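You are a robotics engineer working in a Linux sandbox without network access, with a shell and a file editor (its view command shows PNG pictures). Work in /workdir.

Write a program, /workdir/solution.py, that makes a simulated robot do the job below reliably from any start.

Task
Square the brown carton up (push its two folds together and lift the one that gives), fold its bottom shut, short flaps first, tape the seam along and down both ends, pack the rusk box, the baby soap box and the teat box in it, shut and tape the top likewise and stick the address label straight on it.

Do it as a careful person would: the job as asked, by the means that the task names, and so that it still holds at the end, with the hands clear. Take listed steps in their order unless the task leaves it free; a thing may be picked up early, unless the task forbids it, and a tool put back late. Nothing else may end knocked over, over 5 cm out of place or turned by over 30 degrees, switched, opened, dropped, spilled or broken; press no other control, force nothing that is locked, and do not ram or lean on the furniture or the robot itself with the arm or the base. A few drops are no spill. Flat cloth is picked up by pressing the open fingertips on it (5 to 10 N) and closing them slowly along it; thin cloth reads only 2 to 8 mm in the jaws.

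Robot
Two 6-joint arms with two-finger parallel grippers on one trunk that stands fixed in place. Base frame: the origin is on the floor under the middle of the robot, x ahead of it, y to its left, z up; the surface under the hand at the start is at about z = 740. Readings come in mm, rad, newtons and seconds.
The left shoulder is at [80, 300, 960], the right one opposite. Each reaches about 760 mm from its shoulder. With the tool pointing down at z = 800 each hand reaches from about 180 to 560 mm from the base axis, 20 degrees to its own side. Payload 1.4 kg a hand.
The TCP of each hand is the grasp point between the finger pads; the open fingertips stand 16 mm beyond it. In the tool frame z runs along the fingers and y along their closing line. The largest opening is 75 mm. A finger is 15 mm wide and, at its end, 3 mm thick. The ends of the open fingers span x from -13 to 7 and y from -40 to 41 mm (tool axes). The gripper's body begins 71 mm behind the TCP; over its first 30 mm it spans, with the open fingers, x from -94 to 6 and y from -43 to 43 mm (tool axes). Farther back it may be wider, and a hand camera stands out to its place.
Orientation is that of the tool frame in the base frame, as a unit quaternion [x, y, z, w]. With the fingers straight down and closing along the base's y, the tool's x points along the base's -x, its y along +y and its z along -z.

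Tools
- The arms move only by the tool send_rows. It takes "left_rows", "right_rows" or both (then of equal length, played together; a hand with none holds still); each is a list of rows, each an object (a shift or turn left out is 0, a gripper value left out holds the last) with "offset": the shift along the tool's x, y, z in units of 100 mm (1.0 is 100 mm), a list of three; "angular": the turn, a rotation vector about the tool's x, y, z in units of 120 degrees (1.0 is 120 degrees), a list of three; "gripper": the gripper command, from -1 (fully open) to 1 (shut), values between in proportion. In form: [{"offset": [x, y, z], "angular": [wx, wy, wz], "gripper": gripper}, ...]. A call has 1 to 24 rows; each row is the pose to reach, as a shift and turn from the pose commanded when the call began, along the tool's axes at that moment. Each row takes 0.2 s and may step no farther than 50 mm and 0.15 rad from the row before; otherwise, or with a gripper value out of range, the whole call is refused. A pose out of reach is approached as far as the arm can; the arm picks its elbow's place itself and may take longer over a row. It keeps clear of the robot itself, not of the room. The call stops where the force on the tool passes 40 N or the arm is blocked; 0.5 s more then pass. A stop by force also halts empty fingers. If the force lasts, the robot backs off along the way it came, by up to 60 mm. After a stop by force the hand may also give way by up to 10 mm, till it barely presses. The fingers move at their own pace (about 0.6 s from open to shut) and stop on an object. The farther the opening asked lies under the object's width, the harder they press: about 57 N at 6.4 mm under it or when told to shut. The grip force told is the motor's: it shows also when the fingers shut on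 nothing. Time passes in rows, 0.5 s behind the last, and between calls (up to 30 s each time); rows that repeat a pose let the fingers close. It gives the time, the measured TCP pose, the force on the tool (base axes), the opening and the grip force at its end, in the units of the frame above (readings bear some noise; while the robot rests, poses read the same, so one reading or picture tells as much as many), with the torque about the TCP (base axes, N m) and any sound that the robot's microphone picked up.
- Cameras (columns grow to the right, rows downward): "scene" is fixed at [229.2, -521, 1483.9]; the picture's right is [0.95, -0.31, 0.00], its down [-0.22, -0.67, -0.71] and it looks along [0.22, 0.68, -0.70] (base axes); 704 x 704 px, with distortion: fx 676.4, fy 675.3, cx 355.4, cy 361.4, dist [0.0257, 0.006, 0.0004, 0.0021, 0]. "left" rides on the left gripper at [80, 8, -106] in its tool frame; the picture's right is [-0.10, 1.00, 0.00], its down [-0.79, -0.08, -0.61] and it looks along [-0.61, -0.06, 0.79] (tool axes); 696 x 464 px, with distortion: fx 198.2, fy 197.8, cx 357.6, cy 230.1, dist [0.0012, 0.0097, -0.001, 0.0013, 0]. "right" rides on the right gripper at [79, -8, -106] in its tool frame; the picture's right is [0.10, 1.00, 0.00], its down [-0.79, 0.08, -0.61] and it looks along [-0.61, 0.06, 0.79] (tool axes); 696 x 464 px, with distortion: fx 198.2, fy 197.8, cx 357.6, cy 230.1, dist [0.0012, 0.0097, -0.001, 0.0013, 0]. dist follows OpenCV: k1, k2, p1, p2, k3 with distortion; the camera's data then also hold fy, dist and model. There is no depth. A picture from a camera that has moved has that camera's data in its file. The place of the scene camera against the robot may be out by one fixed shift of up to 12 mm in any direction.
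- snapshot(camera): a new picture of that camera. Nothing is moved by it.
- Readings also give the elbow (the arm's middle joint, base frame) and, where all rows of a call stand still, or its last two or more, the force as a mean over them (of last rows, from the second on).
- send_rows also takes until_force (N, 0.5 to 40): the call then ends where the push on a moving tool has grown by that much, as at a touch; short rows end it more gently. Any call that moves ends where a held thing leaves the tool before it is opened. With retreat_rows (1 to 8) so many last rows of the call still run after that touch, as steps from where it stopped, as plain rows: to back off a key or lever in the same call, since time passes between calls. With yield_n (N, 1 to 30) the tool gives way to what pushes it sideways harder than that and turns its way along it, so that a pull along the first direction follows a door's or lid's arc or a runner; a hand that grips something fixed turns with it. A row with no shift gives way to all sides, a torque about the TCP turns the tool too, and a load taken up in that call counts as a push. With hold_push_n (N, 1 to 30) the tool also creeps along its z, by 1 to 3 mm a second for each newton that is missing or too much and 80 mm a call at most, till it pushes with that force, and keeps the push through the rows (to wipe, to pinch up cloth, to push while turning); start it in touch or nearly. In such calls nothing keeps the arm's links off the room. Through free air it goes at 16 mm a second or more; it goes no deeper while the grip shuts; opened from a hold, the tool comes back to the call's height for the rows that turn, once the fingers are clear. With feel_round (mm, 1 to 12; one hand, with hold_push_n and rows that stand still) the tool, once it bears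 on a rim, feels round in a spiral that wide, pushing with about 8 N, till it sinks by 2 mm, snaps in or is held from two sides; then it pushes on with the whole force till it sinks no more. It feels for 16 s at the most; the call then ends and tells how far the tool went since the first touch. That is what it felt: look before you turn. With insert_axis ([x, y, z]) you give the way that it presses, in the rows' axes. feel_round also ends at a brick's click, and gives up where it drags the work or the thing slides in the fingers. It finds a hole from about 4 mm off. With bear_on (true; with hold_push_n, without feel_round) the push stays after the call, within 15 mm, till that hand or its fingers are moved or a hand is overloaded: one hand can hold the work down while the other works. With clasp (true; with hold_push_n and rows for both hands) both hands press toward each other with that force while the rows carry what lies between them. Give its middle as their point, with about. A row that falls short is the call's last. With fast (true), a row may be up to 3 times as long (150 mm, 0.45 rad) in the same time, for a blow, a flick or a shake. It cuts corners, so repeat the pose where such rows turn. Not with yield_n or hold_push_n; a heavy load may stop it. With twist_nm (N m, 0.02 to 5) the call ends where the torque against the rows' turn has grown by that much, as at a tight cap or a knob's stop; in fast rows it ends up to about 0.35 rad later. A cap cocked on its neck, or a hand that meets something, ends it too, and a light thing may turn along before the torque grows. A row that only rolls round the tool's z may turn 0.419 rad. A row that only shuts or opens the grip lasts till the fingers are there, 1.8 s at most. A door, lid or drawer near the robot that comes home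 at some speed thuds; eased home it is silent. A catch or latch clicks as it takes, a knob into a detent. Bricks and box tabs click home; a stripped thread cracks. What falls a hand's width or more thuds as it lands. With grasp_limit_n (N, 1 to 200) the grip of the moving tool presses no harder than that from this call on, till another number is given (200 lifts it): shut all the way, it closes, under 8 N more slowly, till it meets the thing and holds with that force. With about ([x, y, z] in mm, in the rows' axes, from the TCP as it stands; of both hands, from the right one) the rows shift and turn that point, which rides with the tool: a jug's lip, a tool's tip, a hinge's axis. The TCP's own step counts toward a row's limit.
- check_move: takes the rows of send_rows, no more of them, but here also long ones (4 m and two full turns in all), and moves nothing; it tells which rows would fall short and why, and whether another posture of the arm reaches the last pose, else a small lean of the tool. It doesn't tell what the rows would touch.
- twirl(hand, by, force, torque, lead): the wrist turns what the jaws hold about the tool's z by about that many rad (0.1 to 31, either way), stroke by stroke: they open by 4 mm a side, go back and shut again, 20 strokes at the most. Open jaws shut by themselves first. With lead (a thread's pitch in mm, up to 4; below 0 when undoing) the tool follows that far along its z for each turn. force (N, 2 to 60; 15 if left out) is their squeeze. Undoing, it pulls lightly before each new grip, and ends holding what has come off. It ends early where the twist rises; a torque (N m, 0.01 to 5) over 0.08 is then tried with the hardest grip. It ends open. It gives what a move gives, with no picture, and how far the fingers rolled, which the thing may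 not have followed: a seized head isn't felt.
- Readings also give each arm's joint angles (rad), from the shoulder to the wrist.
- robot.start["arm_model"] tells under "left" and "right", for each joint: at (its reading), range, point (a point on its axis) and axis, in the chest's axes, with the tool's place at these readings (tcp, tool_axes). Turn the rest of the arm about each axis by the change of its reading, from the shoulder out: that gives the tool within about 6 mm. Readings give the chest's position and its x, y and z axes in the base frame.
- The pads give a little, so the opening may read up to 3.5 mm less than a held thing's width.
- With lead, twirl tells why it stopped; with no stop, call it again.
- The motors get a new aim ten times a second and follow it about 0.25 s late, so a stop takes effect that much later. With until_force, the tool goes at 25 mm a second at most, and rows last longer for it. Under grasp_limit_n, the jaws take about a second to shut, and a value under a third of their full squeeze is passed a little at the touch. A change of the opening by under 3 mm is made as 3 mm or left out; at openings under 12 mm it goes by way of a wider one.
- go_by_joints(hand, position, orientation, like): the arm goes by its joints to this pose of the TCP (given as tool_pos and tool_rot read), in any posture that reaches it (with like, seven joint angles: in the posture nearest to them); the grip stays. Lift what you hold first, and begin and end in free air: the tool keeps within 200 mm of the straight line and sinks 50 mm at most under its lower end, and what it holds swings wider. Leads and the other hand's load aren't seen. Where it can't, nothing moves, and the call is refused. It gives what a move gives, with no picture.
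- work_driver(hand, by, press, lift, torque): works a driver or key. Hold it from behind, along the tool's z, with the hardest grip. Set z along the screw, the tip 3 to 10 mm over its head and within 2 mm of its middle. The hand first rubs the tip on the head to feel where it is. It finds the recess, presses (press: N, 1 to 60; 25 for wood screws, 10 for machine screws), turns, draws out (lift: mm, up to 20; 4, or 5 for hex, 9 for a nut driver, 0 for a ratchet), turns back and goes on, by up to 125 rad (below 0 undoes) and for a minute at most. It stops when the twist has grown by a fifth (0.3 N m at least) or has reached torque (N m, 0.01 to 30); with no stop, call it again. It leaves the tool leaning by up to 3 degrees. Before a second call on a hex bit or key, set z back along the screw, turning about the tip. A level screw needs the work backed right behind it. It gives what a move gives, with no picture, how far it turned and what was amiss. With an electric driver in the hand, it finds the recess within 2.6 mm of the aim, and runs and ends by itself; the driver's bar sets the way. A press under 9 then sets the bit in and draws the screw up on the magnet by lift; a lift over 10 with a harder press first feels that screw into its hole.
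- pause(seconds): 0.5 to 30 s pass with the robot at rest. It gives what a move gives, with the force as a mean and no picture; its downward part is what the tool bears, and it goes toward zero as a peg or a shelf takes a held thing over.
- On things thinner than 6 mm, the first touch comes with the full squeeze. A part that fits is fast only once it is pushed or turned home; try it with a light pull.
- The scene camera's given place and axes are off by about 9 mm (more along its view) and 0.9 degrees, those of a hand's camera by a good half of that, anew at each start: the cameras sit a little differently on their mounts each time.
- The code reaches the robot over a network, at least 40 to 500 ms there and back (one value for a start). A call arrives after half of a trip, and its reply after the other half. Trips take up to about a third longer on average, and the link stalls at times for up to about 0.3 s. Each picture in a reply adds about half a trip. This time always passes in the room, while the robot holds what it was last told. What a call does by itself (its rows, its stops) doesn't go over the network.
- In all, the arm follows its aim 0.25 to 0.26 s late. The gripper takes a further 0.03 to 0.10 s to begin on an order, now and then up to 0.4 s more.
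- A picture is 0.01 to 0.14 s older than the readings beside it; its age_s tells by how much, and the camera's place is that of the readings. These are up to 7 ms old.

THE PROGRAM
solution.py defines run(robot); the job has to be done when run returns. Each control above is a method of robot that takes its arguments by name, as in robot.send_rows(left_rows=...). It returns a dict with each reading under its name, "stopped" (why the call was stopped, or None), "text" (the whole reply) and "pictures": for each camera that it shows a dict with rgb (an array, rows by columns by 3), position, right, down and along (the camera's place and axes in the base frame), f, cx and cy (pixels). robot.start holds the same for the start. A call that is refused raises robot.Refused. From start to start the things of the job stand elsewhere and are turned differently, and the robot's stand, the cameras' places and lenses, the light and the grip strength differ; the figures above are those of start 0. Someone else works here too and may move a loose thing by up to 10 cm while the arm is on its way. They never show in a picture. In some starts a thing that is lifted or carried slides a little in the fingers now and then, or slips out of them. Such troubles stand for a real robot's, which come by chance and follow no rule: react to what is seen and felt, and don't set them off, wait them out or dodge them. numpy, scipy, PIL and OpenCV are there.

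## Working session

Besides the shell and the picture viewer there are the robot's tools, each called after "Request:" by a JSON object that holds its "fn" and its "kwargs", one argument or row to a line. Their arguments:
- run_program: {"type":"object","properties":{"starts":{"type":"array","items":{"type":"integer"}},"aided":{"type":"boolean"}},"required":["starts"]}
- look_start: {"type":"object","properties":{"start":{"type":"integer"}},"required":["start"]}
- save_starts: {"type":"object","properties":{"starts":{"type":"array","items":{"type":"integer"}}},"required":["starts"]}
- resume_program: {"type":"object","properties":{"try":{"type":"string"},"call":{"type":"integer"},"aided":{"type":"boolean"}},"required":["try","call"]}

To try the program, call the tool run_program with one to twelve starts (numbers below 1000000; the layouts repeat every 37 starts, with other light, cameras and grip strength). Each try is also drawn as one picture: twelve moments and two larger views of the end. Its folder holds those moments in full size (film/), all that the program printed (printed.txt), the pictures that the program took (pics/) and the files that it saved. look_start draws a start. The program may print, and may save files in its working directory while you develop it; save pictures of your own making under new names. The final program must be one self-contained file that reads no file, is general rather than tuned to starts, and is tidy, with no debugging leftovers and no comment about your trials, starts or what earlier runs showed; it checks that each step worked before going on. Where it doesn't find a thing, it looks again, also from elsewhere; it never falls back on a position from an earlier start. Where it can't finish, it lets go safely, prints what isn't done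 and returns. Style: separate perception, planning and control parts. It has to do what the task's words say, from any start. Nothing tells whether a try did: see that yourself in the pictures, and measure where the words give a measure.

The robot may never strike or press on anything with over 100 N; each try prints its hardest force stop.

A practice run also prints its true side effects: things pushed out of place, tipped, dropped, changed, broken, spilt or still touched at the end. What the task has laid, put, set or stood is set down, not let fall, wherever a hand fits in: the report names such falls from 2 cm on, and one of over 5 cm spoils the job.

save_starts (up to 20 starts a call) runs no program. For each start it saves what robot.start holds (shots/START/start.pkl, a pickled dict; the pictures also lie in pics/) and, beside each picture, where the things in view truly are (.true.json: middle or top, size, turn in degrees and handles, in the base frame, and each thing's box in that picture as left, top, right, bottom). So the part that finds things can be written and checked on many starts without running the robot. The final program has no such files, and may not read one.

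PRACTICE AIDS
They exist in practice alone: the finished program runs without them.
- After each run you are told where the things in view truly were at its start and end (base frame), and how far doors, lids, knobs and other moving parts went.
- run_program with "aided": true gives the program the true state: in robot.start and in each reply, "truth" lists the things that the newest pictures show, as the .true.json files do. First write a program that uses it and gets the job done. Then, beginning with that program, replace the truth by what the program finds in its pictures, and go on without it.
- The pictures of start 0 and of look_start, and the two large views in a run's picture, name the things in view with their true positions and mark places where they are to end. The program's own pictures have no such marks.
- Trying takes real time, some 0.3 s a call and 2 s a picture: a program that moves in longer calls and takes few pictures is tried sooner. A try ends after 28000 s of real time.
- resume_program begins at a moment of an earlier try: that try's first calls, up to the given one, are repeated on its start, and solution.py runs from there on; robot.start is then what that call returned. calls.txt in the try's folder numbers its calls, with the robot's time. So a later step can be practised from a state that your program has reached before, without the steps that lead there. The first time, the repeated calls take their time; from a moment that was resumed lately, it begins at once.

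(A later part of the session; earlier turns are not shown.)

```bash
cd /workdir && cat src/e_vision.py
```

```text
# -------------------------------------------------------------- perception

class View:
    """A hand camera's picture of a target point, with the balls that cover the robot as it then stood."""

    def __init__(self, picture, hand, reading, balls, target):
        self.rgb, self.hand, self.reading, self.balls, self.target = picture["rgb"], hand, reading, balls, target
        self.tone = cv2.GaussianBlur(np.log(self.rgb.astype(np.float32) + 20), (0, 0), 0.7)
        self.given = self.camera = pose(picture["position"], frame(picture["along"], picture["right"]))
        self.focal, self.middle = (picture["f"], picture.get("fy", picture["f"])), (picture["cx"], picture["cy"])
        self.distortion = picture.get("dist", np.zeros(5))

    def nudged(self, change):
        other = copy.copy(self)
        other.camera = nudged(self.camera, change)
        return other

    def pixels(self, points):
        x, y, depth = np.moveaxis(app(inv(self.camera), points), -1, 0)
        x, y = np.clip([x, y] / np.maximum(depth, 0.001), -3, 3)
        k1, k2, p1, p2, k3 = self.distortion
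        r = x * x + y * y
        radial = 1 + r * (k1 + r * (k2 + r * k3))
        bent = [x * radial + 2 * p1 * x * y + p2 * (r + 2 * x * x), y * radial + p1 * (r + 2 * y * y) + 2 * p2 * x * y]
        return np.stack(bent, -1) * self.focal + self.middle

    def shows(self, points, blocks):
        """Which points are in the picture and behind neither the robot nor these blocks."""
        pixels = self.pixels(points)
        seen = ((pixels > 6) & (pixels < np.subtract(self.rgb.shape[1::-1], 7))).all(1)
        seen[seen] = in_sight(self.camera[:3, 3], points[seen], blocks, self.balls)
        return seen

    def sample(self, image, pixels):
        return cv2.remap(image, pixels.astype(np.float32), None, cv2.INTER_LINEAR, borderMode=cv2.BORDER_REPLICATE)

    def edge_profiles(self, ends, reach):
        """For pieces of line (pixels): their normals, and how clear an edge runs along each at each sideways offset."""
        normals = unit(ends[:, 1] - ends[:, 0]) @ [[0, 1], [-1, 0]]
        spots = np.linspace(ends[:, 0], ends[:, 1], 15, axis=1)[:, 1::2]
        pixels = spots[:, :, None] + normals[:, None, None] * np.arange(-reach - 1, reach + 1.1, 0.5)[:, None]
        tones = self.sample(self.tone, pixels.reshape(len(ends), -1, 2)).reshape(*pixels.shape[:3], 3).mean(1)
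        steps = tones[:, 4:] - tones[:, :-4]
        steps = np.hypot(steps.mean(-1), 2 * steps.std(-1))
        peaks = steps >= cv2.dilate(steps, np.ones((1, 5)))
        return normals, peaks * steps ** 2 / (steps ** 2 + (0.02 + cv2.blur(steps, (25, 1))) ** 2)


def in_sight(eye, points, blocks, balls):
    centres, radii = balls[0][0] - eye, balls[1]
    along = unit(points - eye) @ centres.T
    nearest = np.clip(along, 0, np.linalg.norm(points - eye, axis=1)[:, None])
    seen = ((centres ** 2).sum(1) + nearest * (nearest - 2 * along) > radii ** 2).all(1)
    for T, half in blocks:
        start, rays = app(inv(T), eye), (points - eye) @ T[:3, :3] + 1e-9
        inner = np.maximum(half - 0.6, 0.01) * np.sign(rays)
        seen &= np.maximum(((-inner - start) / rays).max(1), 0) >= np.minimum(((inner - start) / rays).min(1), 1)
    return seen


CUBE = np.array([(x, y, z) for x in (-1, 1) for y in (-1, 1) for z in (-1, 1)])
CUBE_EDGES = np.array([(a, b) for a in CUBE for b in CUBE if (a <= b).all() and (b - a).sum() == 2])


def edges_of(blocks):
    """The blocks' edges as pairs of ends, but for the very short ones."""
    return np.concatenate([app(T, CUBE_EDGES[(CUBE_EDGES[:, 1] - CUBE_EDGES[:, 0]) @ half > 5] * half) for T, half in blocks])


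def pieces_of(lines, counts):
    """Cuts lines into so many pieces each."""
    index = np.arange(counts.sum()) - np.repeat(counts.cumsum() - counts, counts)
    parts = (index[:, None] + (0, 1)) / np.repeat(counts, counts)[:, None]
    a, b = np.repeat(lines, counts, axis=0).transpose(1, 0, 2)
    return a[:, None] + (b - a)[:, None] * parts[..., None]


def fit_round(view, shape, screens, root, state, scatter):
    """One search for the state that lays a shape's lines on the picture's edges.

    root @ state gives the shape's numbers and, last, the camera's six; a priori the state is standard normal.
    The search starts from states strewn by 'scatter'.  It tells the best, its information matrix and its quality.
    """
    def projected(s):
        return view.nudged(root[-6:] @ s).pixels(pieces_of(shape(root[:-6] @ s)[0], counts))

    lines, blocks = shape(root[:-6] @ state)
    counts = 1 + (np.linalg.norm(lines[:, 1] - lines[:, 0], axis=1) / 16).astype(int)
    ends = projected(state)
    lengths = np.linalg.norm(ends[:, 1] - ends[:, 0], axis=1)
    used = view.nudged(root[-6:] @ state).shows(pieces_of(lines, counts).mean(1), blocks + screens) & (lengths > 1)
    if used.sum() < 8:
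        return state, np.eye(len(state)), 0.0
    shifts = np.stack([(projected(state + step) - ends)[used].mean(1) * 100 for step in np.eye(len(state)) / 100], -1)
    reach = int(8 + min(2.5 * scatter * np.median(np.linalg.norm(shifts, axis=-1)), 50))
    normals, edges = view.edge_profiles(ends[used], reach)
    slopes, worth = (shifts * normals[..., None]).sum(1), np.minimum(lengths[used] / 8, 1)
    rows, grid = np.arange(len(edges)), np.arange(-reach, reach + 0.1, 0.5)
    moves = np.random.default_rng(0).normal(size=(6 * reach - 47, len(state))) * scatter
    moves[0] = 0
    for width in np.geomspace(1 + reach / 10, 1, 10):
        kernel = np.exp(-((grid[:, None] - grid) / width) ** 2 / 2)
        mass = edges @ kernel + 1e-9
        at = np.clip(np.rint(2 * (moves @ slopes.T + reach)), 0, len(grid) - 1).astype(int)
        weights = (mass / (mass + 0.3))[rows, at] * worth / width ** 2 / 2
        information = (slopes.T * weights[:, None]) @ slopes + np.eye(len(state))
        pulls = (weights * (edges * grid @ kernel / mass)[rows, at]) @ slopes - state
        moves = np.linalg.solve(information, pulls[..., None])[..., 0]
    beyond_chance = mass - cv2.blur(mass, (25, 1))
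    support = beyond_chance[rows, at] @ worth - ((state + moves) ** 2).sum(1) / 6
    best = support.argmax()
    return state + moves[best], information[best], support[best] / (worth.sum() + 2)


def fit(view, shape, screens, doubt):
    """The numbers that lay a shape (a function of them, giving lines and blocks) on the picture, their covariance and quality."""
    values, vectors = np.linalg.eigh(doubt)
    root = (vectors * np.sqrt(np.abs(values)))[:, values > 1e-6]
    state = np.zeros(root.shape[1])
    for scatter in (1, 0.3, 0, 0):
        state, information, quality = fit_round(view, shape, screens, root, state, scatter)
    return root @ state, root @ np.linalg.solve(information, root.T), quality


def grain(image):
    """How clear an edge there is at each pixel, split by its direction into two signed parts."""
    dy, dx = np.gradient(np.atleast_3d(image), axis=(0, 1))
    power = (dx * dx + dy * dy).sum(-1)
    scale = power + cv2.blur(power, (11, 11)) + 0.0003
    return [cv2.GaussianBlur(part.sum(-1) / scale, (0, 0), 1) for part in (dx * dx - dy * dy, 2 * dx * dy)]


def tinted(tone, tint, brightness):
    hue, saturation, value = cv2.split(cv2.cvtColor(np.exp(tone) - 19, cv2.COLOR_RGB2HSV))
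    (mid_hue, hue_range), (pale, strong), dim = tint
    return (abs(wrap(hue - mid_hue)) < hue_range) & (pale <= saturation) & (saturation < strong) & (value > dim * brightness)


def likely_places(view, top, outline, tint, screens, span, turns, cell=3.0):
    """Shifts and turns of a level outline, last known at the pose top, that lay it on edges and on its own colour.

    A thing without a tint is as brown as the table, so for it the edges between browns count most.
    """
    def response(layer, pattern):
        return cv2.filter2D(layer.astype(np.float32), -1, pattern / np.maximum(pattern, 0).sum())[rim:-rim, rim:-rim]

    rim = int(np.linalg.norm(np.vstack(outline), axis=1).max() / cell) + 10
    ticks = np.arange(-span - rim * cell, span + rim * cell, cell)
    shifts = np.stack(np.meshgrid(ticks, ticks, 0.0), -1)[:, :, 0] + (view.target - top[:3, 3]) * (1, 1, 0)
    ground = top[:3, 3] + shifts
    seen = view.shows(ground.reshape(-1, 3), screens).reshape(ground.shape[:2])
    tone = view.sample(view.tone, view.pixels(ground))
    coloured = seen & tinted(tone, tint or BROWN, np.percentile(view.rgb.max(-1), 70))
    weight = 1 if tint else 0.25 + (cv2.blur(coloured.astype(np.float32), (11, 11)) > 0.75)
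    layers = [part * seen * weight for part in grain(tone)]
    scores = []
    for turn in turns:
        mask = np.zeros((2 * rim + 1,) * 2, np.float32)
        for polygon in outline:
            corners = rim + (polygon @ (rot(Z, turn) @ top[:3, :3]).T)[:, :2] / cell
            cv2.fillPoly(mask, [np.rint(16 * corners).astype(np.int32)], 1, shift=4)
        mask = cv2.GaussianBlur(mask, (0, 0), 0.8)
        edges = sum(cv2.filter2D(layer.astype(np.float32), -1, pattern) for layer, pattern in zip(layers, grain(mask)))
        colour = np.maximum(response(coloured, mask - cv2.GaussianBlur(mask, (0, 0), 6)) - 0.15, 0) if tint else 1
        scores.append(edges[rim:-rim, rim:-rim] * colour * (response(seen, mask) > 0.75))
    scores = np.array(scores)
    peaks = np.argwhere((scores == maximum_filter(scores, (3, 9, 9))) & (scores > max(0.4 * scores.max(), 0)))
    best = sorted(peaks, key=lambda at: -scores[tuple(at)])[:5]
    return [np.r_[shifts[rim + row, rim + column], 0, 0, turns[i]] for i, row, column in best]


def middle_of(points):
    return (points.min(0) + points.max(0)) / 2


def rectangle(middle, length, width):
    return np.array([(-1, -1, 0), (1, -1, 0), (1, 1, 0), (-1, 1, 0)]) * (length / 2, width / 2, 0) + middle


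def circle(middle, radius):
    return np.array([toward(deg) for deg in range(0, 360, 15)]) * radius + middle


GUN_HANDLE, GUN_HUB = (-86.5, -17.5, 1), (37.5, 10, 24.7)
GUN_BLUE = [rectangle(GUN_HANDLE, 131, 26), circle(GUN_HUB, 37)]
GUN_RINGS = np.concatenate([np.stack([ring, np.roll(ring, 1, 0)], 1) for ring in (circle(GUN_HUB, 37), circle(GUN_HUB, 54))])


def rigid_shape(name, T):
    """A function that gives, for a change of a thing's pose, its lines and the blocks of its own that may hide them."""
    def shape(change):
        blocks = [(nudged(T, change) @ at, half) for at, half in parts]
        return np.concatenate([edges_of(blocks), app(nudged(T, change), rings)]), blocks

    parts, rings = [block(np.eye(4), SIZES[name])], np.zeros((0, 2, 3))
    if name == "gun":
        parts, rings = [block(pose(GUN_HANDLE), (129, 21.3, 26))], GUN_RINGS
    if name == "label":
        parts.append(block(pose((30.5, 0, -38.5)), (104, 117, 73)))
    return shape


def carton_shape(carton):
    """The same for the carton, without the hinges of flaps that stand straight and the seams of those that are shut."""
    def shape(change):
        blocks = carton.nudged(change).panels()
        return edges_of(blocks)[plain], blocks

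    ends = app(inv(carton.pose), edges_of(carton.panels()))
    inner = (abs(ends.mean(1)[:, :2]) < (HALF_LENGTH - 8, HALF_WIDTH - 2.5)).all(1)
    plain = np.ones(len(ends), bool)
    for end, straight in (1, max(carton.flaps.values()) < 25), (-1, carton.other_end_open):
        plain &= ~((abs(ends[..., 2] - end * HALF_HEIGHT) < 6).all(1) & (straight | inner))
    return shape


TINTS = {"label": ((0, 181), (0, 0.3), 0.5),            # hue and its range, saturation from and to, least brightness
         "stuck label": ((0, 181), (0, 0.25), 0.5),
         "rusk box": ((30, 12), (0.63, 1), 0.9),
         "baby soap box": ((350, 22), (0.15, 0.5), 0.9),
         "teat box": ((176, 25), (0.22, 1), 0.3),
         "gun": ((216, 16), (0.3, 1), 0.3)}
BROWN = ((29, 14), (0.28, 0.75), 0)
CAMERA_PLACE, LINE_OF_SIGHT = np.array([80, 0, -106]), rot(Y, -14) @ Z
CAMERA_NOISE = np.array([1.6, 1.6, 1.6, 0.3, 0.3, 0.3])
GOOD_FIT = {"carton": 0.18, "gun": 0.28, "label": 0.33, "stuck label": 0.33, **dict.fromkeys(GOODS, 0.25)}
LEAP_COST = 0.05        # how much better a fit has to be where a thing is not expected
# How far a thing may lie from where it is sought: shift and turn, then a carton's skew and flaps.
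LOOSE = (9, 9, 0, 0, 0, 4)
LYING = (9, 9, 2, 0, 0, 4, 7, 1, 1, 0, 1)
OPEN = (*LOOSE, 5, 3, 3, 3, 3)
AJAR = (5, 5, 0, 0, 0, 2.5, 2, 0, 0, 8, 8)
SHUT = (*LOOSE, 1.5)


class Eyes:
    """Finds things with the hand cameras.  One Kalman filter holds the doubt about them and about both arms."""

    def __init__(self, arms):
        self.arms, self.room = arms, arms.room
        sizes = {LEFT: 15, RIGHT: 15, "carton": 11, **dict.fromkeys(TINTS, 6)}
        self.slots = dict(zip(sizes, np.split(np.arange(sum(sizes.values())), np.cumsum([*sizes.values()]))))
        self.doubt = np.zeros((sum(sizes.values()),) * 2)
        for hand in HANDS:
            self.distrust(hand, Calibration.SPREAD)

    def distrust(self, name, spread):
        slot = self.slots[name]
        self.doubt[slot], self.doubt[:, slot] = 0, 0
        self.doubt[slot[:len(spread)], slot[:len(spread)]] = np.square(spread)

    def view(self, hand, target):
        arms = self.arms
        picture, parts = arms.picture(hand), []
        for h in HANDS:
            balls = hand_balls(arms.opening[h])
            balls[:, 3] = np.maximum(balls[:, 3], 5 - 0.11 * balls[:, 2])
            parts.append(arm_balls(h, joints(h, arms.read[h]), balls[balls[:, 0] < 8] if h == hand else balls))
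        return View(picture, hand, arms.reading[hand], [np.hstack(part) for part in zip(*parts)], target)

    def pose_of(self, name):
        return self.room.carton.pose if name == "carton" else self.room.things[name][0]

    def shape(self, name):
        return carton_shape(self.room.carton) if name == "carton" else rigid_shape(name, self.pose_of(name))

    def extent(self, name):
        """Points spread over a thing."""
        points = self.shape(name)(np.zeros(11))[0].reshape(-1, 3)
        return points[np.unique(np.rint(points / 30), axis=0, return_index=True)[1]]

    def screens(self, name):
        """The blocks that may hide a thing."""
        others = [other for other in (*GOODS, "gun", "feeder", "stand") if other != {"label": "feeder"}.get(name, name)]
        carton = self.room.carton.panels() if self.room.carton and name != "carton" else []
        return carton + [self.room.things[other] for other in others if other in self.room.things]

    def places(self, view, name, span, turn):
        """Changes that take a thing to where the picture seems to show it."""
        if name == "gun":
            top, outline = raised(self.pose_of(name), 18), GUN_BLUE
        else:
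            corners = self.shape(name)(np.zeros(11))[0].reshape(-1, 3)
            corners = corners[corners[:, 2] > corners[:, 2].max() - 12]
            middle, size, yaw = cv2.minAreaRect(corners[:, :2].astype(np.float32))
            top, outline = pose((*middle, np.percentile(corners[:, 2], 75)), rot(Z, yaw)), [rectangle(0, *size)]
        return likely_places(view, top, outline, TINTS.get(name), self.screens(name), span,
                             np.arange(-turn, turn + 1, 5 if name == "carton" or turn < 10 else 10))

    def match(self, view, name, span, turn):
        """Fits a thing to a picture; tells the quality, and the changes and the doubt that follow from the fit."""
        calibration, slot, shape = self.arms.calibration[view.hand], self.slots[name], self.shape(name)
        view.camera = calibration.camera(view.reading, view.given)
        effect = np.zeros((len(slot) + 6, len(self.doubt)))
        effect[:-6, slot] = np.eye(len(slot))
        effect[-6:, self.slots[view.hand]] = np.transpose([
            10 * change_from(view.camera, calibration.nudged(step).camera(view.reading, view.given)) for step in np.eye(15) / 10])
        prior = effect @ self.doubt @ effect.T + np.diag(np.r_[np.zeros(len(slot)), CAMERA_NOISE ** 2])
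        leaps = [np.pad(leap, (0, len(slot) - 6)) for leap in [np.zeros(6)] + (self.places(view, name, span, turn) if span else [])]
        fits = [(*fit(view, lambda change: shape(leap + change), self.screens(name), prior), leap) for leap in leaps]
        change, posterior, quality, leap = max(fits, key=lambda found: found[2] - LEAP_COST * found[3].any())
        sight_note(self, view, name, fits)
        gain = self.doubt @ effect.T @ np.linalg.pinv(prior, 1e-9, hermitian=True)
        changes = gain @ change
        changes[slot] += leap
        return quality - LEAP_COST * leap.any(), changes, self.doubt - gain @ (prior - posterior) @ gain.T

    def sight(self, views, name, span=0, turn=0):
        """Searches pictures for a thing, so far round their targets, and learns from the best fit; tells if it was seen."""
        quality, changes, doubt = max((self.match(view, name, span, turn) for view in views), key=lambda found: found[0])
        if quality < GOOD_FIT[name]:
            return False
        self.doubt = doubt
        for other, slot in self.slots.items():
            if other in HANDS:
                self.arms.recalibrate(other, self.arms.calibration[other].nudged(changes[slot]))
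            elif other == "carton" and self.room.carton:
                vars(self.room.carton).update(vars(self.room.carton.nudged(changes[slot])))
            elif other in self.room.things:
                self.room.place(other, nudged(self.pose_of(other), changes[slot]))
        return True

    def viewpoints(self, hand, points, name, normal):
        """Free and reachable poses from which the hand's camera sees these points well, good and near ones first."""
        def worth(T):
            x, y, z = (app(inv(T), points) - CAMERA_PLACE).T
            eye = app(T, CAMERA_PLACE)
            free = (x < 0.12 * z) & (-x < 0.55 * z + np.minimum(abs(y), 0.5 * z)) & (abs(y) < 1.1 * z)
            return (free * in_sight(eye, points, screens, clearance.other_arm) * (unit(eye - points) @ normal)).mean()

        arms, middle = self.arms, points.mean(0)
        clearance, screens = arms.clearance(hand), self.screens(name)
        least = 190 + 0.7 * np.linalg.norm(points - middle, axis=1).max()
        turns = [aimed(tilt, yaw, roll) for tilt in (6, 20, 34, 48) for yaw in range(-150, 181, 30) for roll in range(-160, 161, 40)]
        poses = [put(middle, R, CAMERA_PLACE + LINE_OF_SIGHT * distance) for R in turns for distance in (least, least + 80)]
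        poses = [(worth(T), T) for T in poses if is_easy(hand, T) and clearance(joints(hand, T)).min() > 22]
        enough = max([0.2] + [0.85 * value for value, _ in poses])
        poses = [(stride(hand, T, arms.aim[hand]) / 4000 - value, T) for value, T in poses if value > enough]
        return [T for _, T in sorted(poses, key=lambda rated: rated[0])]

    def views(self, hand, points, name, count, here=False, normal=Z):
        """Pictures of these points: the first from near by, each further one from as different a posture as there is."""
        used, middle = [], middle_of(points)
        if here:
            yield self.view(hand, middle)
        poses = self.viewpoints(hand, points, name, normal)
        for _ in poses[:count]:
            used.append(max(poses, key=lambda T: min([stride(hand, T, U) for U in used], default=0)))
            self.arms.travel(hand, used[-1], jaws=None if len(self.arms.load[hand]) else 0)
            yield self.view(hand, middle)

    def find(self, name, hand, spread=LOOSE, here=False):
        """Looks round a thing's last place, from several sides till a picture bears out where it is; tells its pose."""
        for view in self.views(hand, self.extent(name), name, 5, here):
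            before = self.pose_of(name)
            self.distrust(name, spread)
            seen = self.sight([view], name, 140, 90 if name in GOODS else 30)
            self.distrust(name, ())
            if seen and near(before, self.pose_of(name), 22, 0.2):
                return self.pose_of(name)
        raise Trouble(f"the {name} is not to be seen")

    def is_in_place(self, name, hand, spread=LOOSE):
        """Tells from one picture, taken where the hand is, whether a thing is still where it was found."""
        self.distrust(name, spread)
        quality, changes, _ = self.match(self.view(hand, middle_of(self.extent(name))), name, 120, 5)
        self.distrust(name, ())
        place_note(self, name, hand, quality, changes[self.slots[name]])
        return DRY or quality > GOOD_FIT[name] and np.linalg.norm(changes[self.slots[name]][:2]) < 10

    def sees_tape(self, hand, line, normal):
        """Tells whether the carton is more orange all along a line of its own than beside it."""
        C = self.room.carton.pose
        points = app(C, np.linspace(*line, 12)[:, None] + np.outer((-5, 5, -50, 50), Y) + normal)
        for view in self.views(hand, points.reshape(-1, 3), None, 3, normal=C[:3, :3] @ unit(normal + Z)):
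            view.camera = self.arms.calibration[hand].camera(view.reading, view.given)
            orange = view.sample(view.tone, view.pixels(points)) @ (1, 0, -1)
            covered = orange[:, :2].min(1) > np.median(orange[:, 2:]) + 0.15
            tape_note(self, view, orange, covered)
            if DRY or (covered & view.shows(points[:, 0], self.screens(None))).mean() > 0.9:
                return True
        return False

    def discover(self, views, name):
        """Searches pictures for a thing whose place is not yet known."""
        self.room.lay_out(name, pose(TABLE * Z - 500 * X))
        self.distrust(name, LOOSE)
        if not self.sight(views, name, 230, 90 if name in GOODS else 60):
            self.room.take_out(name)
            return False
        for view in views:
            self.sight([view], name)
        return True

    def survey(self):
        """Finds all things, and calibrates each arm by looking at them from several postures."""
        missing = THINGS
        for hand in HANDS[::-1]:
            self.arms.park(hand)
        for count in (1, 3):
            views = []
            for hand, out, aside in ((LEFT, 450, 260), (LEFT, 450, 0), (RIGHT, 400, -130), (RIGHT, 380, -430), (RIGHT, 100, -540)):
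                self.arms.park(OTHER[hand])
                views += self.views(hand, np.vstack([circle((out, aside, TABLE), radius) for radius in (100, 200)]), None, count)
            missing = [name for name in missing if not self.discover(views, name)]
            if not missing:
                break
        else:
            raise Trouble("not found: " + ", ".join(missing))
        self.room.furnish()
        for hand in HANDS[::-1]:
            self.arms.park(OTHER[hand])
            for target, count in ("carton", 3), ("label" if hand == LEFT else "gun", 2):
                for view in self.views(hand, self.extent(target), target, count):
                    for name in THINGS:
                        self.sight([view], name)
        for name in THINGS:
            self.distrust(name, ())
```

```bash
cd /workdir && cat src/f_poses.py src/b_arm.py
```

```text
# ------------------------------------------- planning: where the hands go

WORK_SPOTS = {True: ((435.0, -45.0), 138.0), False: ((465.0, -72.0), 138.0)}
TOP = HALF_HEIGHT + CARD / 2
END = HALF_LENGTH + CARD
TIPPED = 22


def carton_pose(place, yaw, on_flaps):
    """The carton's frame when its near short wall faces yaw; it stands on open flaps or a shut end."""
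    return pose((*place, TABLE + (HALF_HEIGHT + FLAP if on_flaps else TOP)), rot(Z, yaw - 180))


def footing(carton):
    """The frame on the table under the lying carton's front wall."""
    return carton.pose @ inv(lying_pose(np.eye(4), 90 - carton.skew))


def fold_stop(F, off, height, lean=28):
    """The left fingertips on the table, beside the fold that stays down."""
    return F @ put((-32, HALF_LENGTH + 6 + off, height), rot(X, -lean) @ down(), (0, 3, 16))


def fold_lift(F, deg, off=0, height=0):
    """The right fingertips' edge in the crease of the fold that gives."""
    point = (-32, -off - HALF_LENGTH - 2 * HALF_WIDTH * cosd(deg), CARD + 2 * HALF_WIDTH * sind(deg) + height)
    return F @ put(point, rot(X, 25) @ down(), (0, 3, 16))


def fold_load(F, deg):
    across = np.interp(deg, (10, 30, 50, 70, 90, 110, 135), (14, 11, 8, 7.5, 4, 0, -2))
    return F[:3, :3] @ (0, across, np.interp(deg, (10, 30, 50, 70, 85, 100, 135), (1, 0, -3, -8, -17, -12, -7)))


def facing(C):
    return heading(-C[:3, 0]) % 360


def flap_pinch(C, side, deg, slant, along, out, turn):
    """Jaws round a flap, the fingers in its plane and slanted toward its x."""
    z = X * sind(slant) - Y * cosd(slant)
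    return flap_frame(C, side, deg) @ put((along, out, 0), frame(z, turn * np.cross(Z, z)))


def roof_pinch(C):
    """The left jaws on the flap that is uppermost while the carton lies."""
    return flap_pinch(C, "far long", 0, -30, 0, 50, 1)


def tipped(C, deg):
    """The lying carton, tipped about the far edge that it rests on."""
    edge = np.array([0, -HALF_WIDTH - CARD, -HALF_HEIGHT - FLAP])
    return C @ pose(edge, rot(X, -deg)) @ pose(-edge)


def roof_hook(C, deg):
    """The open jaws lift that flap while the carton tips; they are turned as they will be once it is TIPPED."""
    return put(tip_of(roof_pinch(tipped(C, deg))), roof_pinch(tipped(C, TIPPED))[:3, :3])


def aloft(C, height):
    """The open carton with its lowest corner at this height over the table."""
    return raised(C, TABLE + height + abs(C[2, :3]) @ (END, HALF_WIDTH + CARD, HALF_HEIGHT + FLAP) - C[2, 3])


def near_short_pinch(C, deg):
    return flap_pinch(C, "near short", deg, -20, 0, 52, 1)


def far_short_pinch(C, deg):
    return flap_pinch(C, "far short", deg, 28, -10, 52, -1)


def long_pinch(C, side, deg):
    """The left jaws on a long flap's near end, the fingers nearly along its hinge."""
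    way = SIDES[side][1]
    slant = np.interp(C[2, 3] - TABLE, (TOP, HALF_HEIGHT + FLAP), (57 + 5 * way, 64))
    return flap_pinch(C, side, deg, -slant * way, 93 * way, 60, way)


def flap_push(C, side, deg, lean, along):
    """Shut fingers on a flap: their slanted back on its free edge at first, then their tips on its face."""
    n = C[:3, :3] @ SIDES[side]
    R = frame(n * sind(lean) - Z * cosd(lean), n)
    F = flap_frame(C, side, deg)
    if deg < 45 + lean:
        return put(app(F, (along, FLAP, CARD / 2)), R, (-21, 0, 3))
    return put(app(F, (along, PUSH_RADIUS, CARD / 2)), R, (np.interp(deg - lean, (80, 130), (-8, 6)), 0, 16))


PUSH_RADIUS, FORK, SPRUNG = 60.0, 36.0, 40.0


def near_short_push(C, deg):
    return flap_push(C, "near short", deg, np.interp(deg, (135, 165), (-26, -15)), 0)


def fork_push(C, side, deg, R, along):
    """Open jaws astride a flap, the outer finger's pad on its face."""
    outer = np.sign(R[:, 1] @ C[:3, :3] @ SIDES[side])
    return put(app(flap_frame(C, side, deg), (along, PUSH_RADIUS - 4, CARD / 2)), R, (0, outer * FORK / 2, 16))


def near_short_fork(C, deg):
    return fork_push(C, "near short", deg, near_short_pinch(C, np.interp(deg, (0, 60), (-10, -25)))[:3, :3], 0)


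def far_short_fork(C, deg):
    return fork_push(C, "far short", deg, far_short_pinch(C, np.interp(deg, (10, 60), (10, 0)))[:3, :3], -10)


def flap_load(C, side, deg, T):
    """What the fingers exert to hold a flap at deg against its crease."""
    moment = (230 if "short" in side else 340) * np.interp(deg, (-10, 20, 90, 160), (0, 0.85, 1, 1.2))
    return [(-flap_frame(C, side, max(deg, 30))[:3, 2] * moment / PUSH_RADIUS, tip_of(T))]


def far_long_press(C, deg, height=0):
    """The right fingertips on the far long flap, clear of the near one's swing."""
    return put(app(flap_frame(C, "far long", deg), (-65, 44, CARD / 2)) + Z * height, aimed(20 + height / 4, facing(C) - 150, 45))


def seam_hold(C, deg=90):
    """The left fingertips on both long flaps, near the end where the tape will finish; with the jaws' opening."""
    _, across, height = app(flap_frame(np.eye(4), "far long", deg), (0, 56, CARD / 2))
    return put(app(C, (-60, 0, height)), aimed(35, facing(C) - 180), (7, 0, 16)), min(2 * across, 75)


def side_hold(C, height=0):
    """Shut fingertips on the far long flap, out of the tape gun's way."""
    return put(app(C, (-80, 60, TOP + height)), aimed(55, -90, -45))


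PACK_SPOT, PACK_HEADING = (360.0, -42.0), 185.0


def wall_touch(point, normal, lean, slant):
    """Shut fingertips on an upright wall, slanted only about the tool's x so that their pads bear.

    The hand comes from above, leaning away from the robot by 'lean'.
    """
    away = np.cross(normal, Z) * np.sign(normal[1])
    up = Z * cosd(lean) + away * sind(lean)
    return put(point + 2 * normal, frame(-normal * cosd(slant) - up * sind(slant), Z * sind(lean) - away * cosd(lean)))


def tumbled(place, yaw, height, deg):
    """The upside-down carton, its middle at this height over the table, rolled away from the robot by deg."""
    return pose((*place, TABLE + height), rot(Z, yaw - 180) @ rot(Y, deg))


FLOOR = 2 * CARD + 0.5 - TOP
BERTHS = {"rusk box": (20, -38, 0, -18), "baby soap box": (10, 32, 0, 9), "teat box": (20, -29, 40, -9)}     # x, y, height, tilt


def berth(name):
    along, across, base, _ = BERTHS[name]
    return pose((along, across, FLOOR + base + GOODS[name][2] / 2))


def stowing_way(name):
    """The hand's poses from the carton's mouth to a box's berth; a tilt keeps the hand off the long flaps."""
    (_, across, _, tilt), size = BERTHS[name], GOODS[name]
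    last = raised(berth(name), size[1] / 2 * abs(sind(tilt)) + 1) @ pose((0, 0, 0), rot(X, tilt)) @ box_grip(size)
    stages = (-8, 148, 0), (-8, 100, 0.1), (-8, 62, 0.35), (-3, 34, 0.65)
    return [pose((x, across * part, z), rot(X, tilt * part) @ down(0)) for x, z, part in stages if z > last[2, 3] + 15] + [last]


def box_grip(size):
    """The hand on a box, behind its middle, so that the box comes to lie clear of the near flap's swing."""
    return pose((-16, 0, size[2] / 2 - 3), down(0))


LABEL_GRIP = put((-41, 0, 0), aimed(60, 0, 90))
LABEL_SPOT = pose((0, -30, TOP + 0.5))
LABEL_BALLS = np.array([(0, 0, 70, 45), (0, 0, 100, 40.0)])


def label_hold(S, height):
    """The held end of the label at this height over its spot S, while its free end rests on the carton."""
    return S @ pose((98 - np.sqrt(97 ** 2 - min(height, 62) ** 2), 0, height)) @ LABEL_GRIP


def label_dab(S, x, height=0):
    return S @ put((x, 0, height), aimed(32, 135), (7, 0, 16))


# The tape gun's frame: x toward its nose, z along the roller.
GUN_WEIGHT, GUN_CENTRE = 3.8, np.array([30.0, 0, 0])
ROLLER, ROLLER_RADIUS, TAPE_RUN = np.array([141.5, -50.5, 0]), 12.0, 180
GUN_CARRY_GRIP = pose((-72, -17, -7), down(0))
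GUN_WORK_GRIP = pose((-34, -17, -7), down(180))
GUN_REST = pose((400, -440, TABLE + 29), rot(Z, -95))


def gun_balls(grip):
    balls = [(x, -17, 0, 17) for x in np.linspace(-137, -20, 6)] + [(*ROLLER[:2], z, 12) for z in (-14, 0, 14)]
    for z in (-27, 27):
        balls += [(*(np.array([38, 11, z]) + 52 * toward(deg)), 0) for deg in range(0, 360, 30)]
        balls += [(38, 11, z, 0), (130, -25, z, 0), (90, -40, z, 0)]
    balls = np.array(balls + [(-40, -25, -27, 0), (-40, 15, -27, 0)], float)
    return np.c_[app(inv(grip), balls[:, :3]), balls[:, 3]]


def gun_at(C, roller, nose):
    """The gun with its roller's middle at this point of the carton; nose is its angle from straight down."""
    R = frame(-C[:3, 1], -Z * cosd(nose) - C[:3, 0] * sind(nose))
    return put(app(C, roller), R, ROLLER)


def seam_path(s):
    """The roller's middle (x, z), the surface's normal and the way ahead, s mm from the middle of the seam."""
    side, beyond = (-1 if s > 0 else 1), max(abs(s) - END, 0)
    turn = min(np.degrees(beyond / ROLLER_RADIUS), 90)
    normal = np.array([side * sind(turn), 0, cosd(turn)])
    edge = np.array([side * min(abs(s), END), 0, TOP - max(beyond - ROLLER_RADIUS * np.pi / 2, 0)])
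    return edge + ROLLER_RADIUS * normal, normal, np.cross(normal, Y)


def seam_nose(s):
    return np.interp(s, (-130, -95, -40, 40, 105, 125), (20, 8, 10, -20, -55, -60))


def seam_pressure(s):
    """Lighter round the edges, where the soft arm would jump."""
    return np.interp(abs(s), (95, 112, 132, 145), (7, 3, 3, 5.5))


# Where the tape has to be, with the hand that can look there and the surface's normal.
TAPE_LINES = ((LEFT, ((-105, 0, TOP), (105, 0, TOP)), Z),
              (LEFT, ((-END, 0, TOP - 10), (-END, 0, TOP - 32)), -X),
              (RIGHT, ((END, 0, TOP - 10), (END, 0, TOP - 32)), X))
# --------------------------------------------------------------- arm model

HANDS = LEFT, RIGHT = "left", "right"
SIDE = {LEFT: 1, RIGHT: -1}
OTHER = {LEFT: RIGHT, RIGHT: LEFT}
UPPER_ARM, FOREARM, WRIST, HAND, HAND_OFFSET, SHOULDER_OFFSET = 264.0, 252.2, 74.0, 166.3, 44.0, 20.0
ELBOW_BEND = 0.2404
JOINT_LOW = np.array([-2.583, -1.536, ELBOW_BEND, -1.536, 0.035, -2.059])
JOINT_HIGH = np.array([3.019, 2.059, 3.054, 1.536, 3.107, 2.059])
EASY_LOW = np.array([-1.6, -0.25, 0.42, -1.36, 0.21, -1.88])      # free of the limits and of the robot's own body
EASY_HIGH = np.array([1.25, 1.88, 2.4, 1.36, 2.93, 1.88])
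JOINT_STIFFNESS = np.array([300, 300, 300, 14, 14.5, 12.0])     # N m per rad


def arm_base(hand):
    return np.array([60.0, 300.0 * SIDE[hand], 960.0])


def joints(hand, T):
    """Joint angles for a tool pose; beyond the reach the elbow reads under its limit."""
    side, x, z = SIDE[hand], T[:3, 0], T[:3, 2]
    wrist = T[:3, 3] - HAND * z - HAND_OFFSET * x - arm_base(hand)
    azimuth = np.arctan2(wrist[1], wrist[0])
    out = np.array([np.cos(azimuth), np.sin(azimuth), 0.0])
    across = np.array([-out[1], out[0], 0.0])
    pitch = (np.arctan2(z @ out, z[2]) + 1.07) % (2 * np.pi) - 1.07
    link = np.sin(pitch) * out + np.cos(pitch) * Z
    span = wrist - WRIST * link - SHOULDER_OFFSET * out
    length = np.linalg.norm(span)
    elbow = np.arccos(np.clip((length ** 2 - UPPER_ARM ** 2 - FOREARM ** 2) / (2 * UPPER_ARM * FOREARM), -1, 1))
    shoulder = np.arctan2(span @ out, span[2]) - np.arctan2(FOREARM * np.sin(elbow), UPPER_ARM + FOREARM * np.cos(elbow))
    elbow += ELBOW_BEND - max(0.0, length - UPPER_ARM - FOREARM) / 100
    x0 = np.cross(across, link)
    roll = np.arctan2(x @ np.cross(z, x0), x @ x0)
    return np.array([-side * azimuth, shoulder, elbow, pitch - shoulder - elbow,
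                     np.pi / 2 + side * np.arcsin(np.clip(z @ across, -1, 1)), -side * roll])


def chain(hand, q):
    """Tool poses, joint axes and points on these axes for rows of joint angles."""
    q, side = np.asarray(q, float)[..., None], SIDE[hand]
    azimuth, yaw, roll = -side * q[..., 0, :], side * (q[..., 4, :] - np.pi / 2), -side * q[..., 5, :]
    out = np.cos(azimuth) * X + np.sin(azimuth) * Y
    across = np.cos(azimuth) * Y - np.sin(azimuth) * X
    upper, fore, link = (np.sin(a) * out + np.cos(a) * Z for a in (
        q[..., 1, :], q[..., 1, :] + q[..., 2, :] - ELBOW_BEND, q[..., 1:4, :].sum(-2)))
    base = arm_base(hand) + 0 * out
    shoulder = base + SHOULDER_OFFSET * out
    elbow = shoulder + UPPER_ARM * upper
    wrist = elbow + FOREARM * fore
    hub = wrist + WRIST * link
    z = np.cos(yaw) * link + np.sin(yaw) * across
    x0 = np.cross(across, link)
    x = np.cos(roll) * x0 + np.sin(roll) * np.cross(z, x0)
    T = np.zeros(out.shape[:-1] + (4, 4))
    T[..., :3, :] = np.stack([x, np.cross(z, x), z, hub + HAND * z + HAND_OFFSET * x], -1)
    T[..., 3, 3] = 1
    axes = np.stack([0 * out - side * Z, across, across, across, -side * x0, -side * z], -2)
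    return T, axes, np.stack([base, shoulder, elbow, wrist, hub, hub], -2)


def tool_pose(hand, q):
    return chain(hand, q)[0]


def leeway(hand, T):
    """The least room (rad) that a joint has left in this pose; below 0 it is out of reach."""
    q = joints(hand, T)
    return min((q - JOINT_LOW).min(), (JOINT_HIGH - q).min())


def is_easy(hand, T):
    q = joints(hand, T)
    return ((EASY_LOW < q) & (q < EASY_HIGH)).all()


def eased(hand, T):
    """The pose, with the fingers tipped away from the shoulder as far as the arm's reach asks."""
    across = np.cross(T[:3, 3] - arm_base(hand), Z)
    tipped = [pose(T[:3, 3], rot(across, deg) @ T[:3, :3]) for deg in range(0, 45, 2)]
    return next((E for E in tipped if leeway(hand, E) > 0.15), T)


def jacobian(hand, q, point):
    """Metres that a point of the tool moves for each rad of each joint (6 x 3)."""
    _, axes, points = chain(hand, q)
    return np.cross(axes, np.asarray(point, float) - points) / 1000


def wind_up(hand, q, loads):
    """How far the joints' aims must lie beyond q for the tool to exert loads [(force, point)]."""
    return sum((jacobian(hand, q, p) @ np.asarray(f, float) for f, p in loads), np.zeros(6)) / JOINT_STIFFNESS


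class Calibration:
    """How an arm truly differs from its readings: the joints' offsets, a shift of its base, a shift and turn of its camera."""

    SPREAD = np.array([0.5, 0.6, 0.8, 3.5, 2, 2, 2, 2, 2, 3.5, 3.5, 3.5, 0.35, 0.35, 0.35])

    def __init__(self, hand, errors=np.zeros(15)):
        self.hand, self.errors, self.offsets = hand, errors, np.radians(errors[:6])
        home = pose(arm_base(hand) + 220 * X, down())
        self.shift = errors[6:9] + (home - tool_pose(hand, joints(hand, home) + self.offsets))[:3, 3]

    def nudged(self, change):
        return Calibration(self.hand, self.errors + change)

    def true(self, reading):
        return moved(tool_pose(self.hand, joints(self.hand, reading) + self.offsets), self.shift)

    def camera(self, reading, given):
        return self.true(reading) @ inv(reading) @ given @ nudged(np.eye(4), self.errors[9:])

    def command(self, T):
        """What to command for the true pose T; at a joint's limit only the fingertips' place is made good."""
        q = joints(self.hand, moved(T, -self.shift)) - self.offsets
        for _ in range(8):
            command = tool_pose(self.hand, np.clip(q, JOINT_LOW + 0.02, JOINT_HIGH - 0.02))
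            miss = tip_of(T) - tip_of(self.true(command))
            if np.linalg.norm(miss) < 0.2:
                break
            q = joints(self.hand, moved(command, miss))
        if np.linalg.norm(miss) > 8:
            raise Trouble(f"out of the {self.hand} arm's reach")
        return command


def hand_balls(opening):
    """The hand as rows of x, y, z and radius in the tool frame."""
    balls = []
    for z, thick, x0 in ((15, 1.5, -8), (5, 3.5, -13), (-10, 6.5, -20), (-25, 12, -33), (-40, 18, -52), (-55, 24, -78)):
        for x in np.linspace(x0, 7, 2 if z > -20 else 4):
            balls += [(x, side * (opening / 2 + y), z, 0) for side in (-1, 1) for y in (0, thick)]
    balls += [(x, y, z, 0) for z in (-71, -101) for x in np.linspace(-94, 6, 5) for y in np.linspace(-50, 50, 5)]
    balls += [(-44, 0, z, 35) for z in (-120, -145, -170)] + [(x, 0, x / 6 - 125, 6) for x in (10, 35, 60)]
    return np.array(balls + [(84, 0, -112, 20)], float)


def arm_balls(hand, q, tool_balls):
    """Centres (rows of q x balls x 3) and radii of the balls that cover a hand and its arm."""
    T, axes, points = chain(hand, np.atleast_2d(q))
    wrist_motor = points[:, None, 4] + 53 * SIDE[hand] * axes[:, None, 4]
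    centres = [tool_balls[:, :3] @ T[:, :3, :3].transpose(0, 2, 1) + T[:, None, :3, 3], wrist_motor]
    radii = [tool_balls[:, 3], [36]]
    for joint, radius, parts in ((1, 45, np.linspace(0.4, 1, 5)), (2, 40, np.linspace(0, 1, 8)), (3, 40, np.linspace(0, 1, 3))):
        a, b = points[:, None, joint], points[:, None, joint + 1]
        centres.append(a + (b - a) * parts[:, None])
        radii.append(np.full(len(parts), radius))
    return np.concatenate(centres, 1), np.concatenate(radii)
```

```bash
cd /workdir && cat src/a_geometry.py | grep -v '^$' | head -120; cat dev/logs.sh dev/dry2.py; grep -n '^def \|^class ' dev/harness.py
```

```text
"""Sets up, packs, tapes and labels a carton with two arms.
The parts, in order: geometry, arm model, room model and path planning,
control, perception, the steps of the job.  Lengths are in mm, forces in N
and angles in degrees, but joint angles in rad.  Poses are 4 x 4 matrices.
"""
import copy
import re
from contextlib import suppress
import cv2
import numpy as np
from scipy.ndimage import maximum_filter
from scipy.spatial.distance import cdist
from scipy.spatial.transform import Rotation
class Trouble(Exception):
    """A step could not be done or did not have its effect."""
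# ---------------------------------------------------------------- geometry
X, Y, Z = np.eye(3)
FINGERTIP = np.array([0.0, 0.0, 16.0])
def unit(v):
    v = np.asarray(v, float)
    return v / np.linalg.norm(v, axis=-1, keepdims=True)
def sind(deg):
    return np.sin(np.radians(deg))
def cosd(deg):
    return np.cos(np.radians(deg))
def wrap(deg, period=360):
    return (deg + period / 2) % period - period / 2
def heading(v):
    return np.degrees(np.arctan2(v[1], v[0]))
def toward(deg):
    return np.array([cosd(deg), sind(deg), 0.0])
def rot(axis, deg):
    return Rotation.from_rotvec(unit(axis) * np.radians(deg)).as_matrix()
def rotvec(R):
    return Rotation.from_matrix(R).as_rotvec()
def frame(z, x):
    """The rotation with this z axis and its x axis as near to x as can be."""
    z = unit(z)
    x = unit(np.asarray(x, float) - np.dot(x, z) * z)
    return np.column_stack([x, np.cross(z, x), z])
def pose(p, R=np.eye(3)):
    T = np.eye(4)
    T[:3, :3], T[:3, 3] = R, p
    return T
def inv(T):
    return pose(-T[:3, :3].T @ T[:3, 3], T[:3, :3].T)
def app(T, p):
    return np.asarray(p, float) @ T[:3, :3].T + T[:3, 3]
def moved(T, shift):
    return pose(shift) @ T
def raised(T, height):
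    return moved(T, Z * height)
def backed(T, length):
    return T @ pose(-Z * length)
def nudged(T, change):
    """The pose, shifted by three numbers and turned in its place by three more, a rotation vector."""
    return pose(T[:3, 3] + change[:3], Rotation.from_rotvec(np.radians(change[3:6])).as_matrix() @ T[:3, :3])
def change_from(A, B):
    return np.r_[B[:3, 3] - A[:3, 3], np.degrees(rotvec(B[:3, :3] @ A[:3, :3].T))]
def between(A, B, f):
    turn = Rotation.from_rotvec(rotvec(A[:3, :3].T @ B[:3, :3]) * f).as_matrix()
    return pose(A[:3, 3] + f * (B[:3, 3] - A[:3, 3]), A[:3, :3] @ turn)
def gap(A, B):
    """How far two poses lie apart, in mm and rad."""
    return np.linalg.norm(A[:3, 3] - B[:3, 3]), np.linalg.norm(rotvec(A[:3, :3].T @ B[:3, :3]))
def near(A, B, length, turn):
    return max(np.divide(gap(A, B), (length, turn))) < 1
def put(point, R, at=FINGERTIP):
    """The tool pose with rotation R that brings the tool's point 'at' to 'point'."""
    return pose(np.asarray(point, float) - R @ np.asarray(at, float), R)
def tip_of(T):
    return app(T, FINGERTIP)
def down(yaw=0.0):
    """Fingers straight down, the hand camera on the side opposite to yaw."""
    return frame(-Z, -toward(yaw))
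def aimed(tilt, yaw, roll=0.0):
    """Fingers tilted from straight down toward yaw, then rolled about themselves."""
    z = -Z * cosd(tilt) + toward(yaw) * sind(tilt)
    return rot(z, roll) @ frame(z, -toward(yaw) * cosd(tilt) - Z * sind(tilt))
#!/bin/bash
# logs.sh [RUN]: logs of all starts of a run, sightings of one picture on one line
n=${1:-$(ls /workdir/runs | sort -V | tail -1 | cut -d_ -f1)}
for d in /workdir/runs/${n}_start*; do echo "# $(basename $d)"; awk '{ if ($1 ~ /^@/ && $1==p) {$1="";$2="";$3=""; sub(/^ +/,""); printf " | %s",$0} else {printf "\n%s",$0; p=$1} } END {print ""}' $d/log.txt | grep -v '^$' | grep -E "${2:-.}"; tail -4 $d/printed.txt; done
"""dry run of solution.py with ideal kinematics; prints warnings (-v: whole log)"""
import sys,os,pickle,runpy,json,re,time; sys.path.insert(0,'/workdir/dev')
from dry import *
m=re.search(r"^[^#\n]*begin\(robot, *'(\w+_start(\d+))', *(\d+)",open('/workdir/trial.py').read(),re.M)
start=int(m.group(2)) if m else int(os.environ.get('S',6))
os.makedirs('/tmp/dry',exist_ok=True);os.chdir('/tmp/dry');f=Fake(start=start%37)
if m: f.t=float([l.split()[1] for l in open(f'/workdir/runs/{m.group(1)}/calls.txt') if l.split()[0]==m.group(3)][0]);f.start=f.reply()
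t0=time.time();runpy.run_path('/workdir/solution.py')['run'](f)
seen={}
for l in open('log.txt'):
    if l.startswith('  !'):
        _,where,m,w=l.split(None,3);d=seen.setdefault(where,{'m':9});d['m']=min(d['m'],float(m[1:]))
        for k,v in eval(w).items():
            if '-a' in sys.argv or not re.search('short|long|carton|gun|table',k): d[k]=min(d.get(k,99),v)
    elif '-v' in sys.argv or not l.startswith('['): print(l.rstrip())
for k,d in seen.items():
    if len(d)>1 or d['m']<.08: print('!',k,d)
print('dry t',round(f.t),'cpu',round(time.time()-t0,1))
6:def log(*a): builtins.print(*a, file=LOG, flush=True)
7:def ints(v): return str(np.round(v).astype(int).tolist()).replace(' ', '')
8:class Spy:
26:def shot(job, cam, name):
31:def true_carton(T, guess):
39:def note(job, tag='', snap=None, cam='scene'):
55:def gun_note(job, w):
59:def vision_miss(eyes, name, T):
68:def sight_note(eyes, view, name, fits): eyes.fits.append([100 * f[2] for f in fits])
70:def noted_sight(eyes, views, name, span=0, turn=0):
79:def place_note(eyes, name, hand, q, ch):
85:def noted_view(eyes, hand, target):
91:def state_of(job):
94:def mark(job, name):
97:def restore(job, st):
103:def begin(robot, run=None, call=0):
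129:def things6(job):
133:def run(robot):
136:def tumble_note(job, C):
139:def things_true(job):
147:def fold_note(job, F, tag):
150:def flat_true(job):
161:def stages(job, first='survey', last='tidy_up'):
165:def tape_note(eyes, view, orange, covered):
```

```bash
cd /workdir && grep -n 's-180\|s-1[0-9][0-9]\|s-80\|s-40\|s20\|s70\|s96\|edge \|FAIL' runs/086_start11/log.txt | cut -c1-220 | head -30; grep -h 'glance\|tape ' runs/086_start25/log.txt | cut -c1-200
```

```text
71:[361] s-180 e-3,1 p0.3 roller[126,-1,10] n20 [-1,3,-12] d[0,4,0]
72:[362] s-160 e-4,1 p0.9 roller[127,-1,28] n20 [-1,3,-14] d[0,4,0] rip
73:[364] s-140 e-3,1 p1.2 roller[127,0,49] n20 [-2,3,-13] d[0,4,0]
74:[365] s-128 e-0,1 p1.3 roller[127,1,65] n19 [-2,4,-13] d[0,4,0]
75:[367] s-118 e-4,-0 p1.7 roller[123,0,70] n16 [-2,3,-13] d[0,4,0]
76:[368] s-105 e-13,-3 p3.0 roller[120,4,69] n9 [0,3,-11] d[0,4,0]
77:[370] s-80 e-34,-2 p3.0 roller[116,6,68] n2 [3,3,-10] d[0,4,0]
78:[373] s-40 e-65,0 p3.0 roller[106,10,69] n-2 [8,3,-9] d[0,4,0]
80:[385] s20 e-24,-27 p3.0 roller[5,-25,42] n-15 [7,2,-15] d[-110,-23,0]
81:[390] s70 e-8,-21 p3.0 roller[-61,-22,29] n-35 [11,2,-13] d[-184,-19,9] snap
82:[393] s96 e-28,9 p3.0 roller[-66,-15,55] n-50 [16,3,-7] d[-193,-14,20]
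83:[395] edge 106 roller[-76,-11,74] n-55 [17,4,-6] d[-198,-13,27]
84:[396] edge 113 roller[-80,-10,81] n-57 [18,4,-6] d[-199,-12,30]
85:[397] edge 120 roller[-86,-9,86] n-59 [19,4,-4] d[-202,-12,32]
86:[398] edge 127 roller[-91,-9,91] n-61 [19,5,-3] d[-204,-12,34]
87:[399] edge 134 roller[-96,-11,93] n-61 [20,5,-3] d[-205,-12,35]
88:[400] edge 141 roller[-100,-12,94] n-61 [21,6,-2] d[-206,-12,35]
89:[401] edge 148 roller[-104,-13,95] n-61 [23,6,-3] d[-207,-11,36]
90:FAIL Trouble("the tape gun does not get over the carton's edge") tape_end:1687 tape_seam:1582 roll_over_edge:1568
@74 glance stand_on_top l cart [44,44,7,23] [1,-1] [0,-4,-2]~1
@84 glance grasp_gun r gun [38] [2,1] [-3,-2,0]0
@97 glance carry r cart [40] [-1,1] [1,-3,0]~2
@166 glance grasp_gun r gun [32] [-1,-1] [0,0,0]0
@202 tape l [25,35,45,53,59,62,66,68,69,70,70,71]
@204 tape l [57,58,58,59,58,57,57,57,57,58,58,58]
@207 tape r [20,23,26,28,29,30,31,30,30,30,30,31]
@251 glance pick l rusk [52,52,18] [1,1] [-1,-2,0]-0
@259 glance stow l cart [35] [1,0] [0,0,0]~3
@265 glance stow l rusk [35,35] [0,-2] [-1,-1,0]0
@270 glance pick l baby [53,51] [0,0] [-1,-2,0]-0
@277 glance stow l cart [37] [1,-1] [-1,0,0]~2
@283 glance stow l baby [50,49] [-1,-2] [-2,-1,2]-2
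@288 glance pick l teat [54,51,51] [1,1] [-1,-2,0]-0
@296 glance stow l cart [36] [1,1] [0,0,0]~3
@302 glance stow l teat [37,37] [0,1] [-2,-3,0]3
@311 glance carry r cart [31] [-1,1] [2,-2,0]~2
@382 glance grasp_gun r gun [32] [-1,0] [1,1,0]0
@418 tape l [23,36,45,52,59,64,65,67,69,71,69,70]
@420 tape l [60,60,60,59,59,60,60,59,59,60,59,60]
@423 tape r [17,30,36,42,47,50,49,47,43,40,38,36]
@429 glance take_label l labe [50,50] [0,2] [-4,-1,0]0
@432 glance take_label l labe [23,24,20,15] [1,-1] [78,0,-101]0
@465 glance grasp_gun r gun [36] [0,0] [0,-1,0]-0
```

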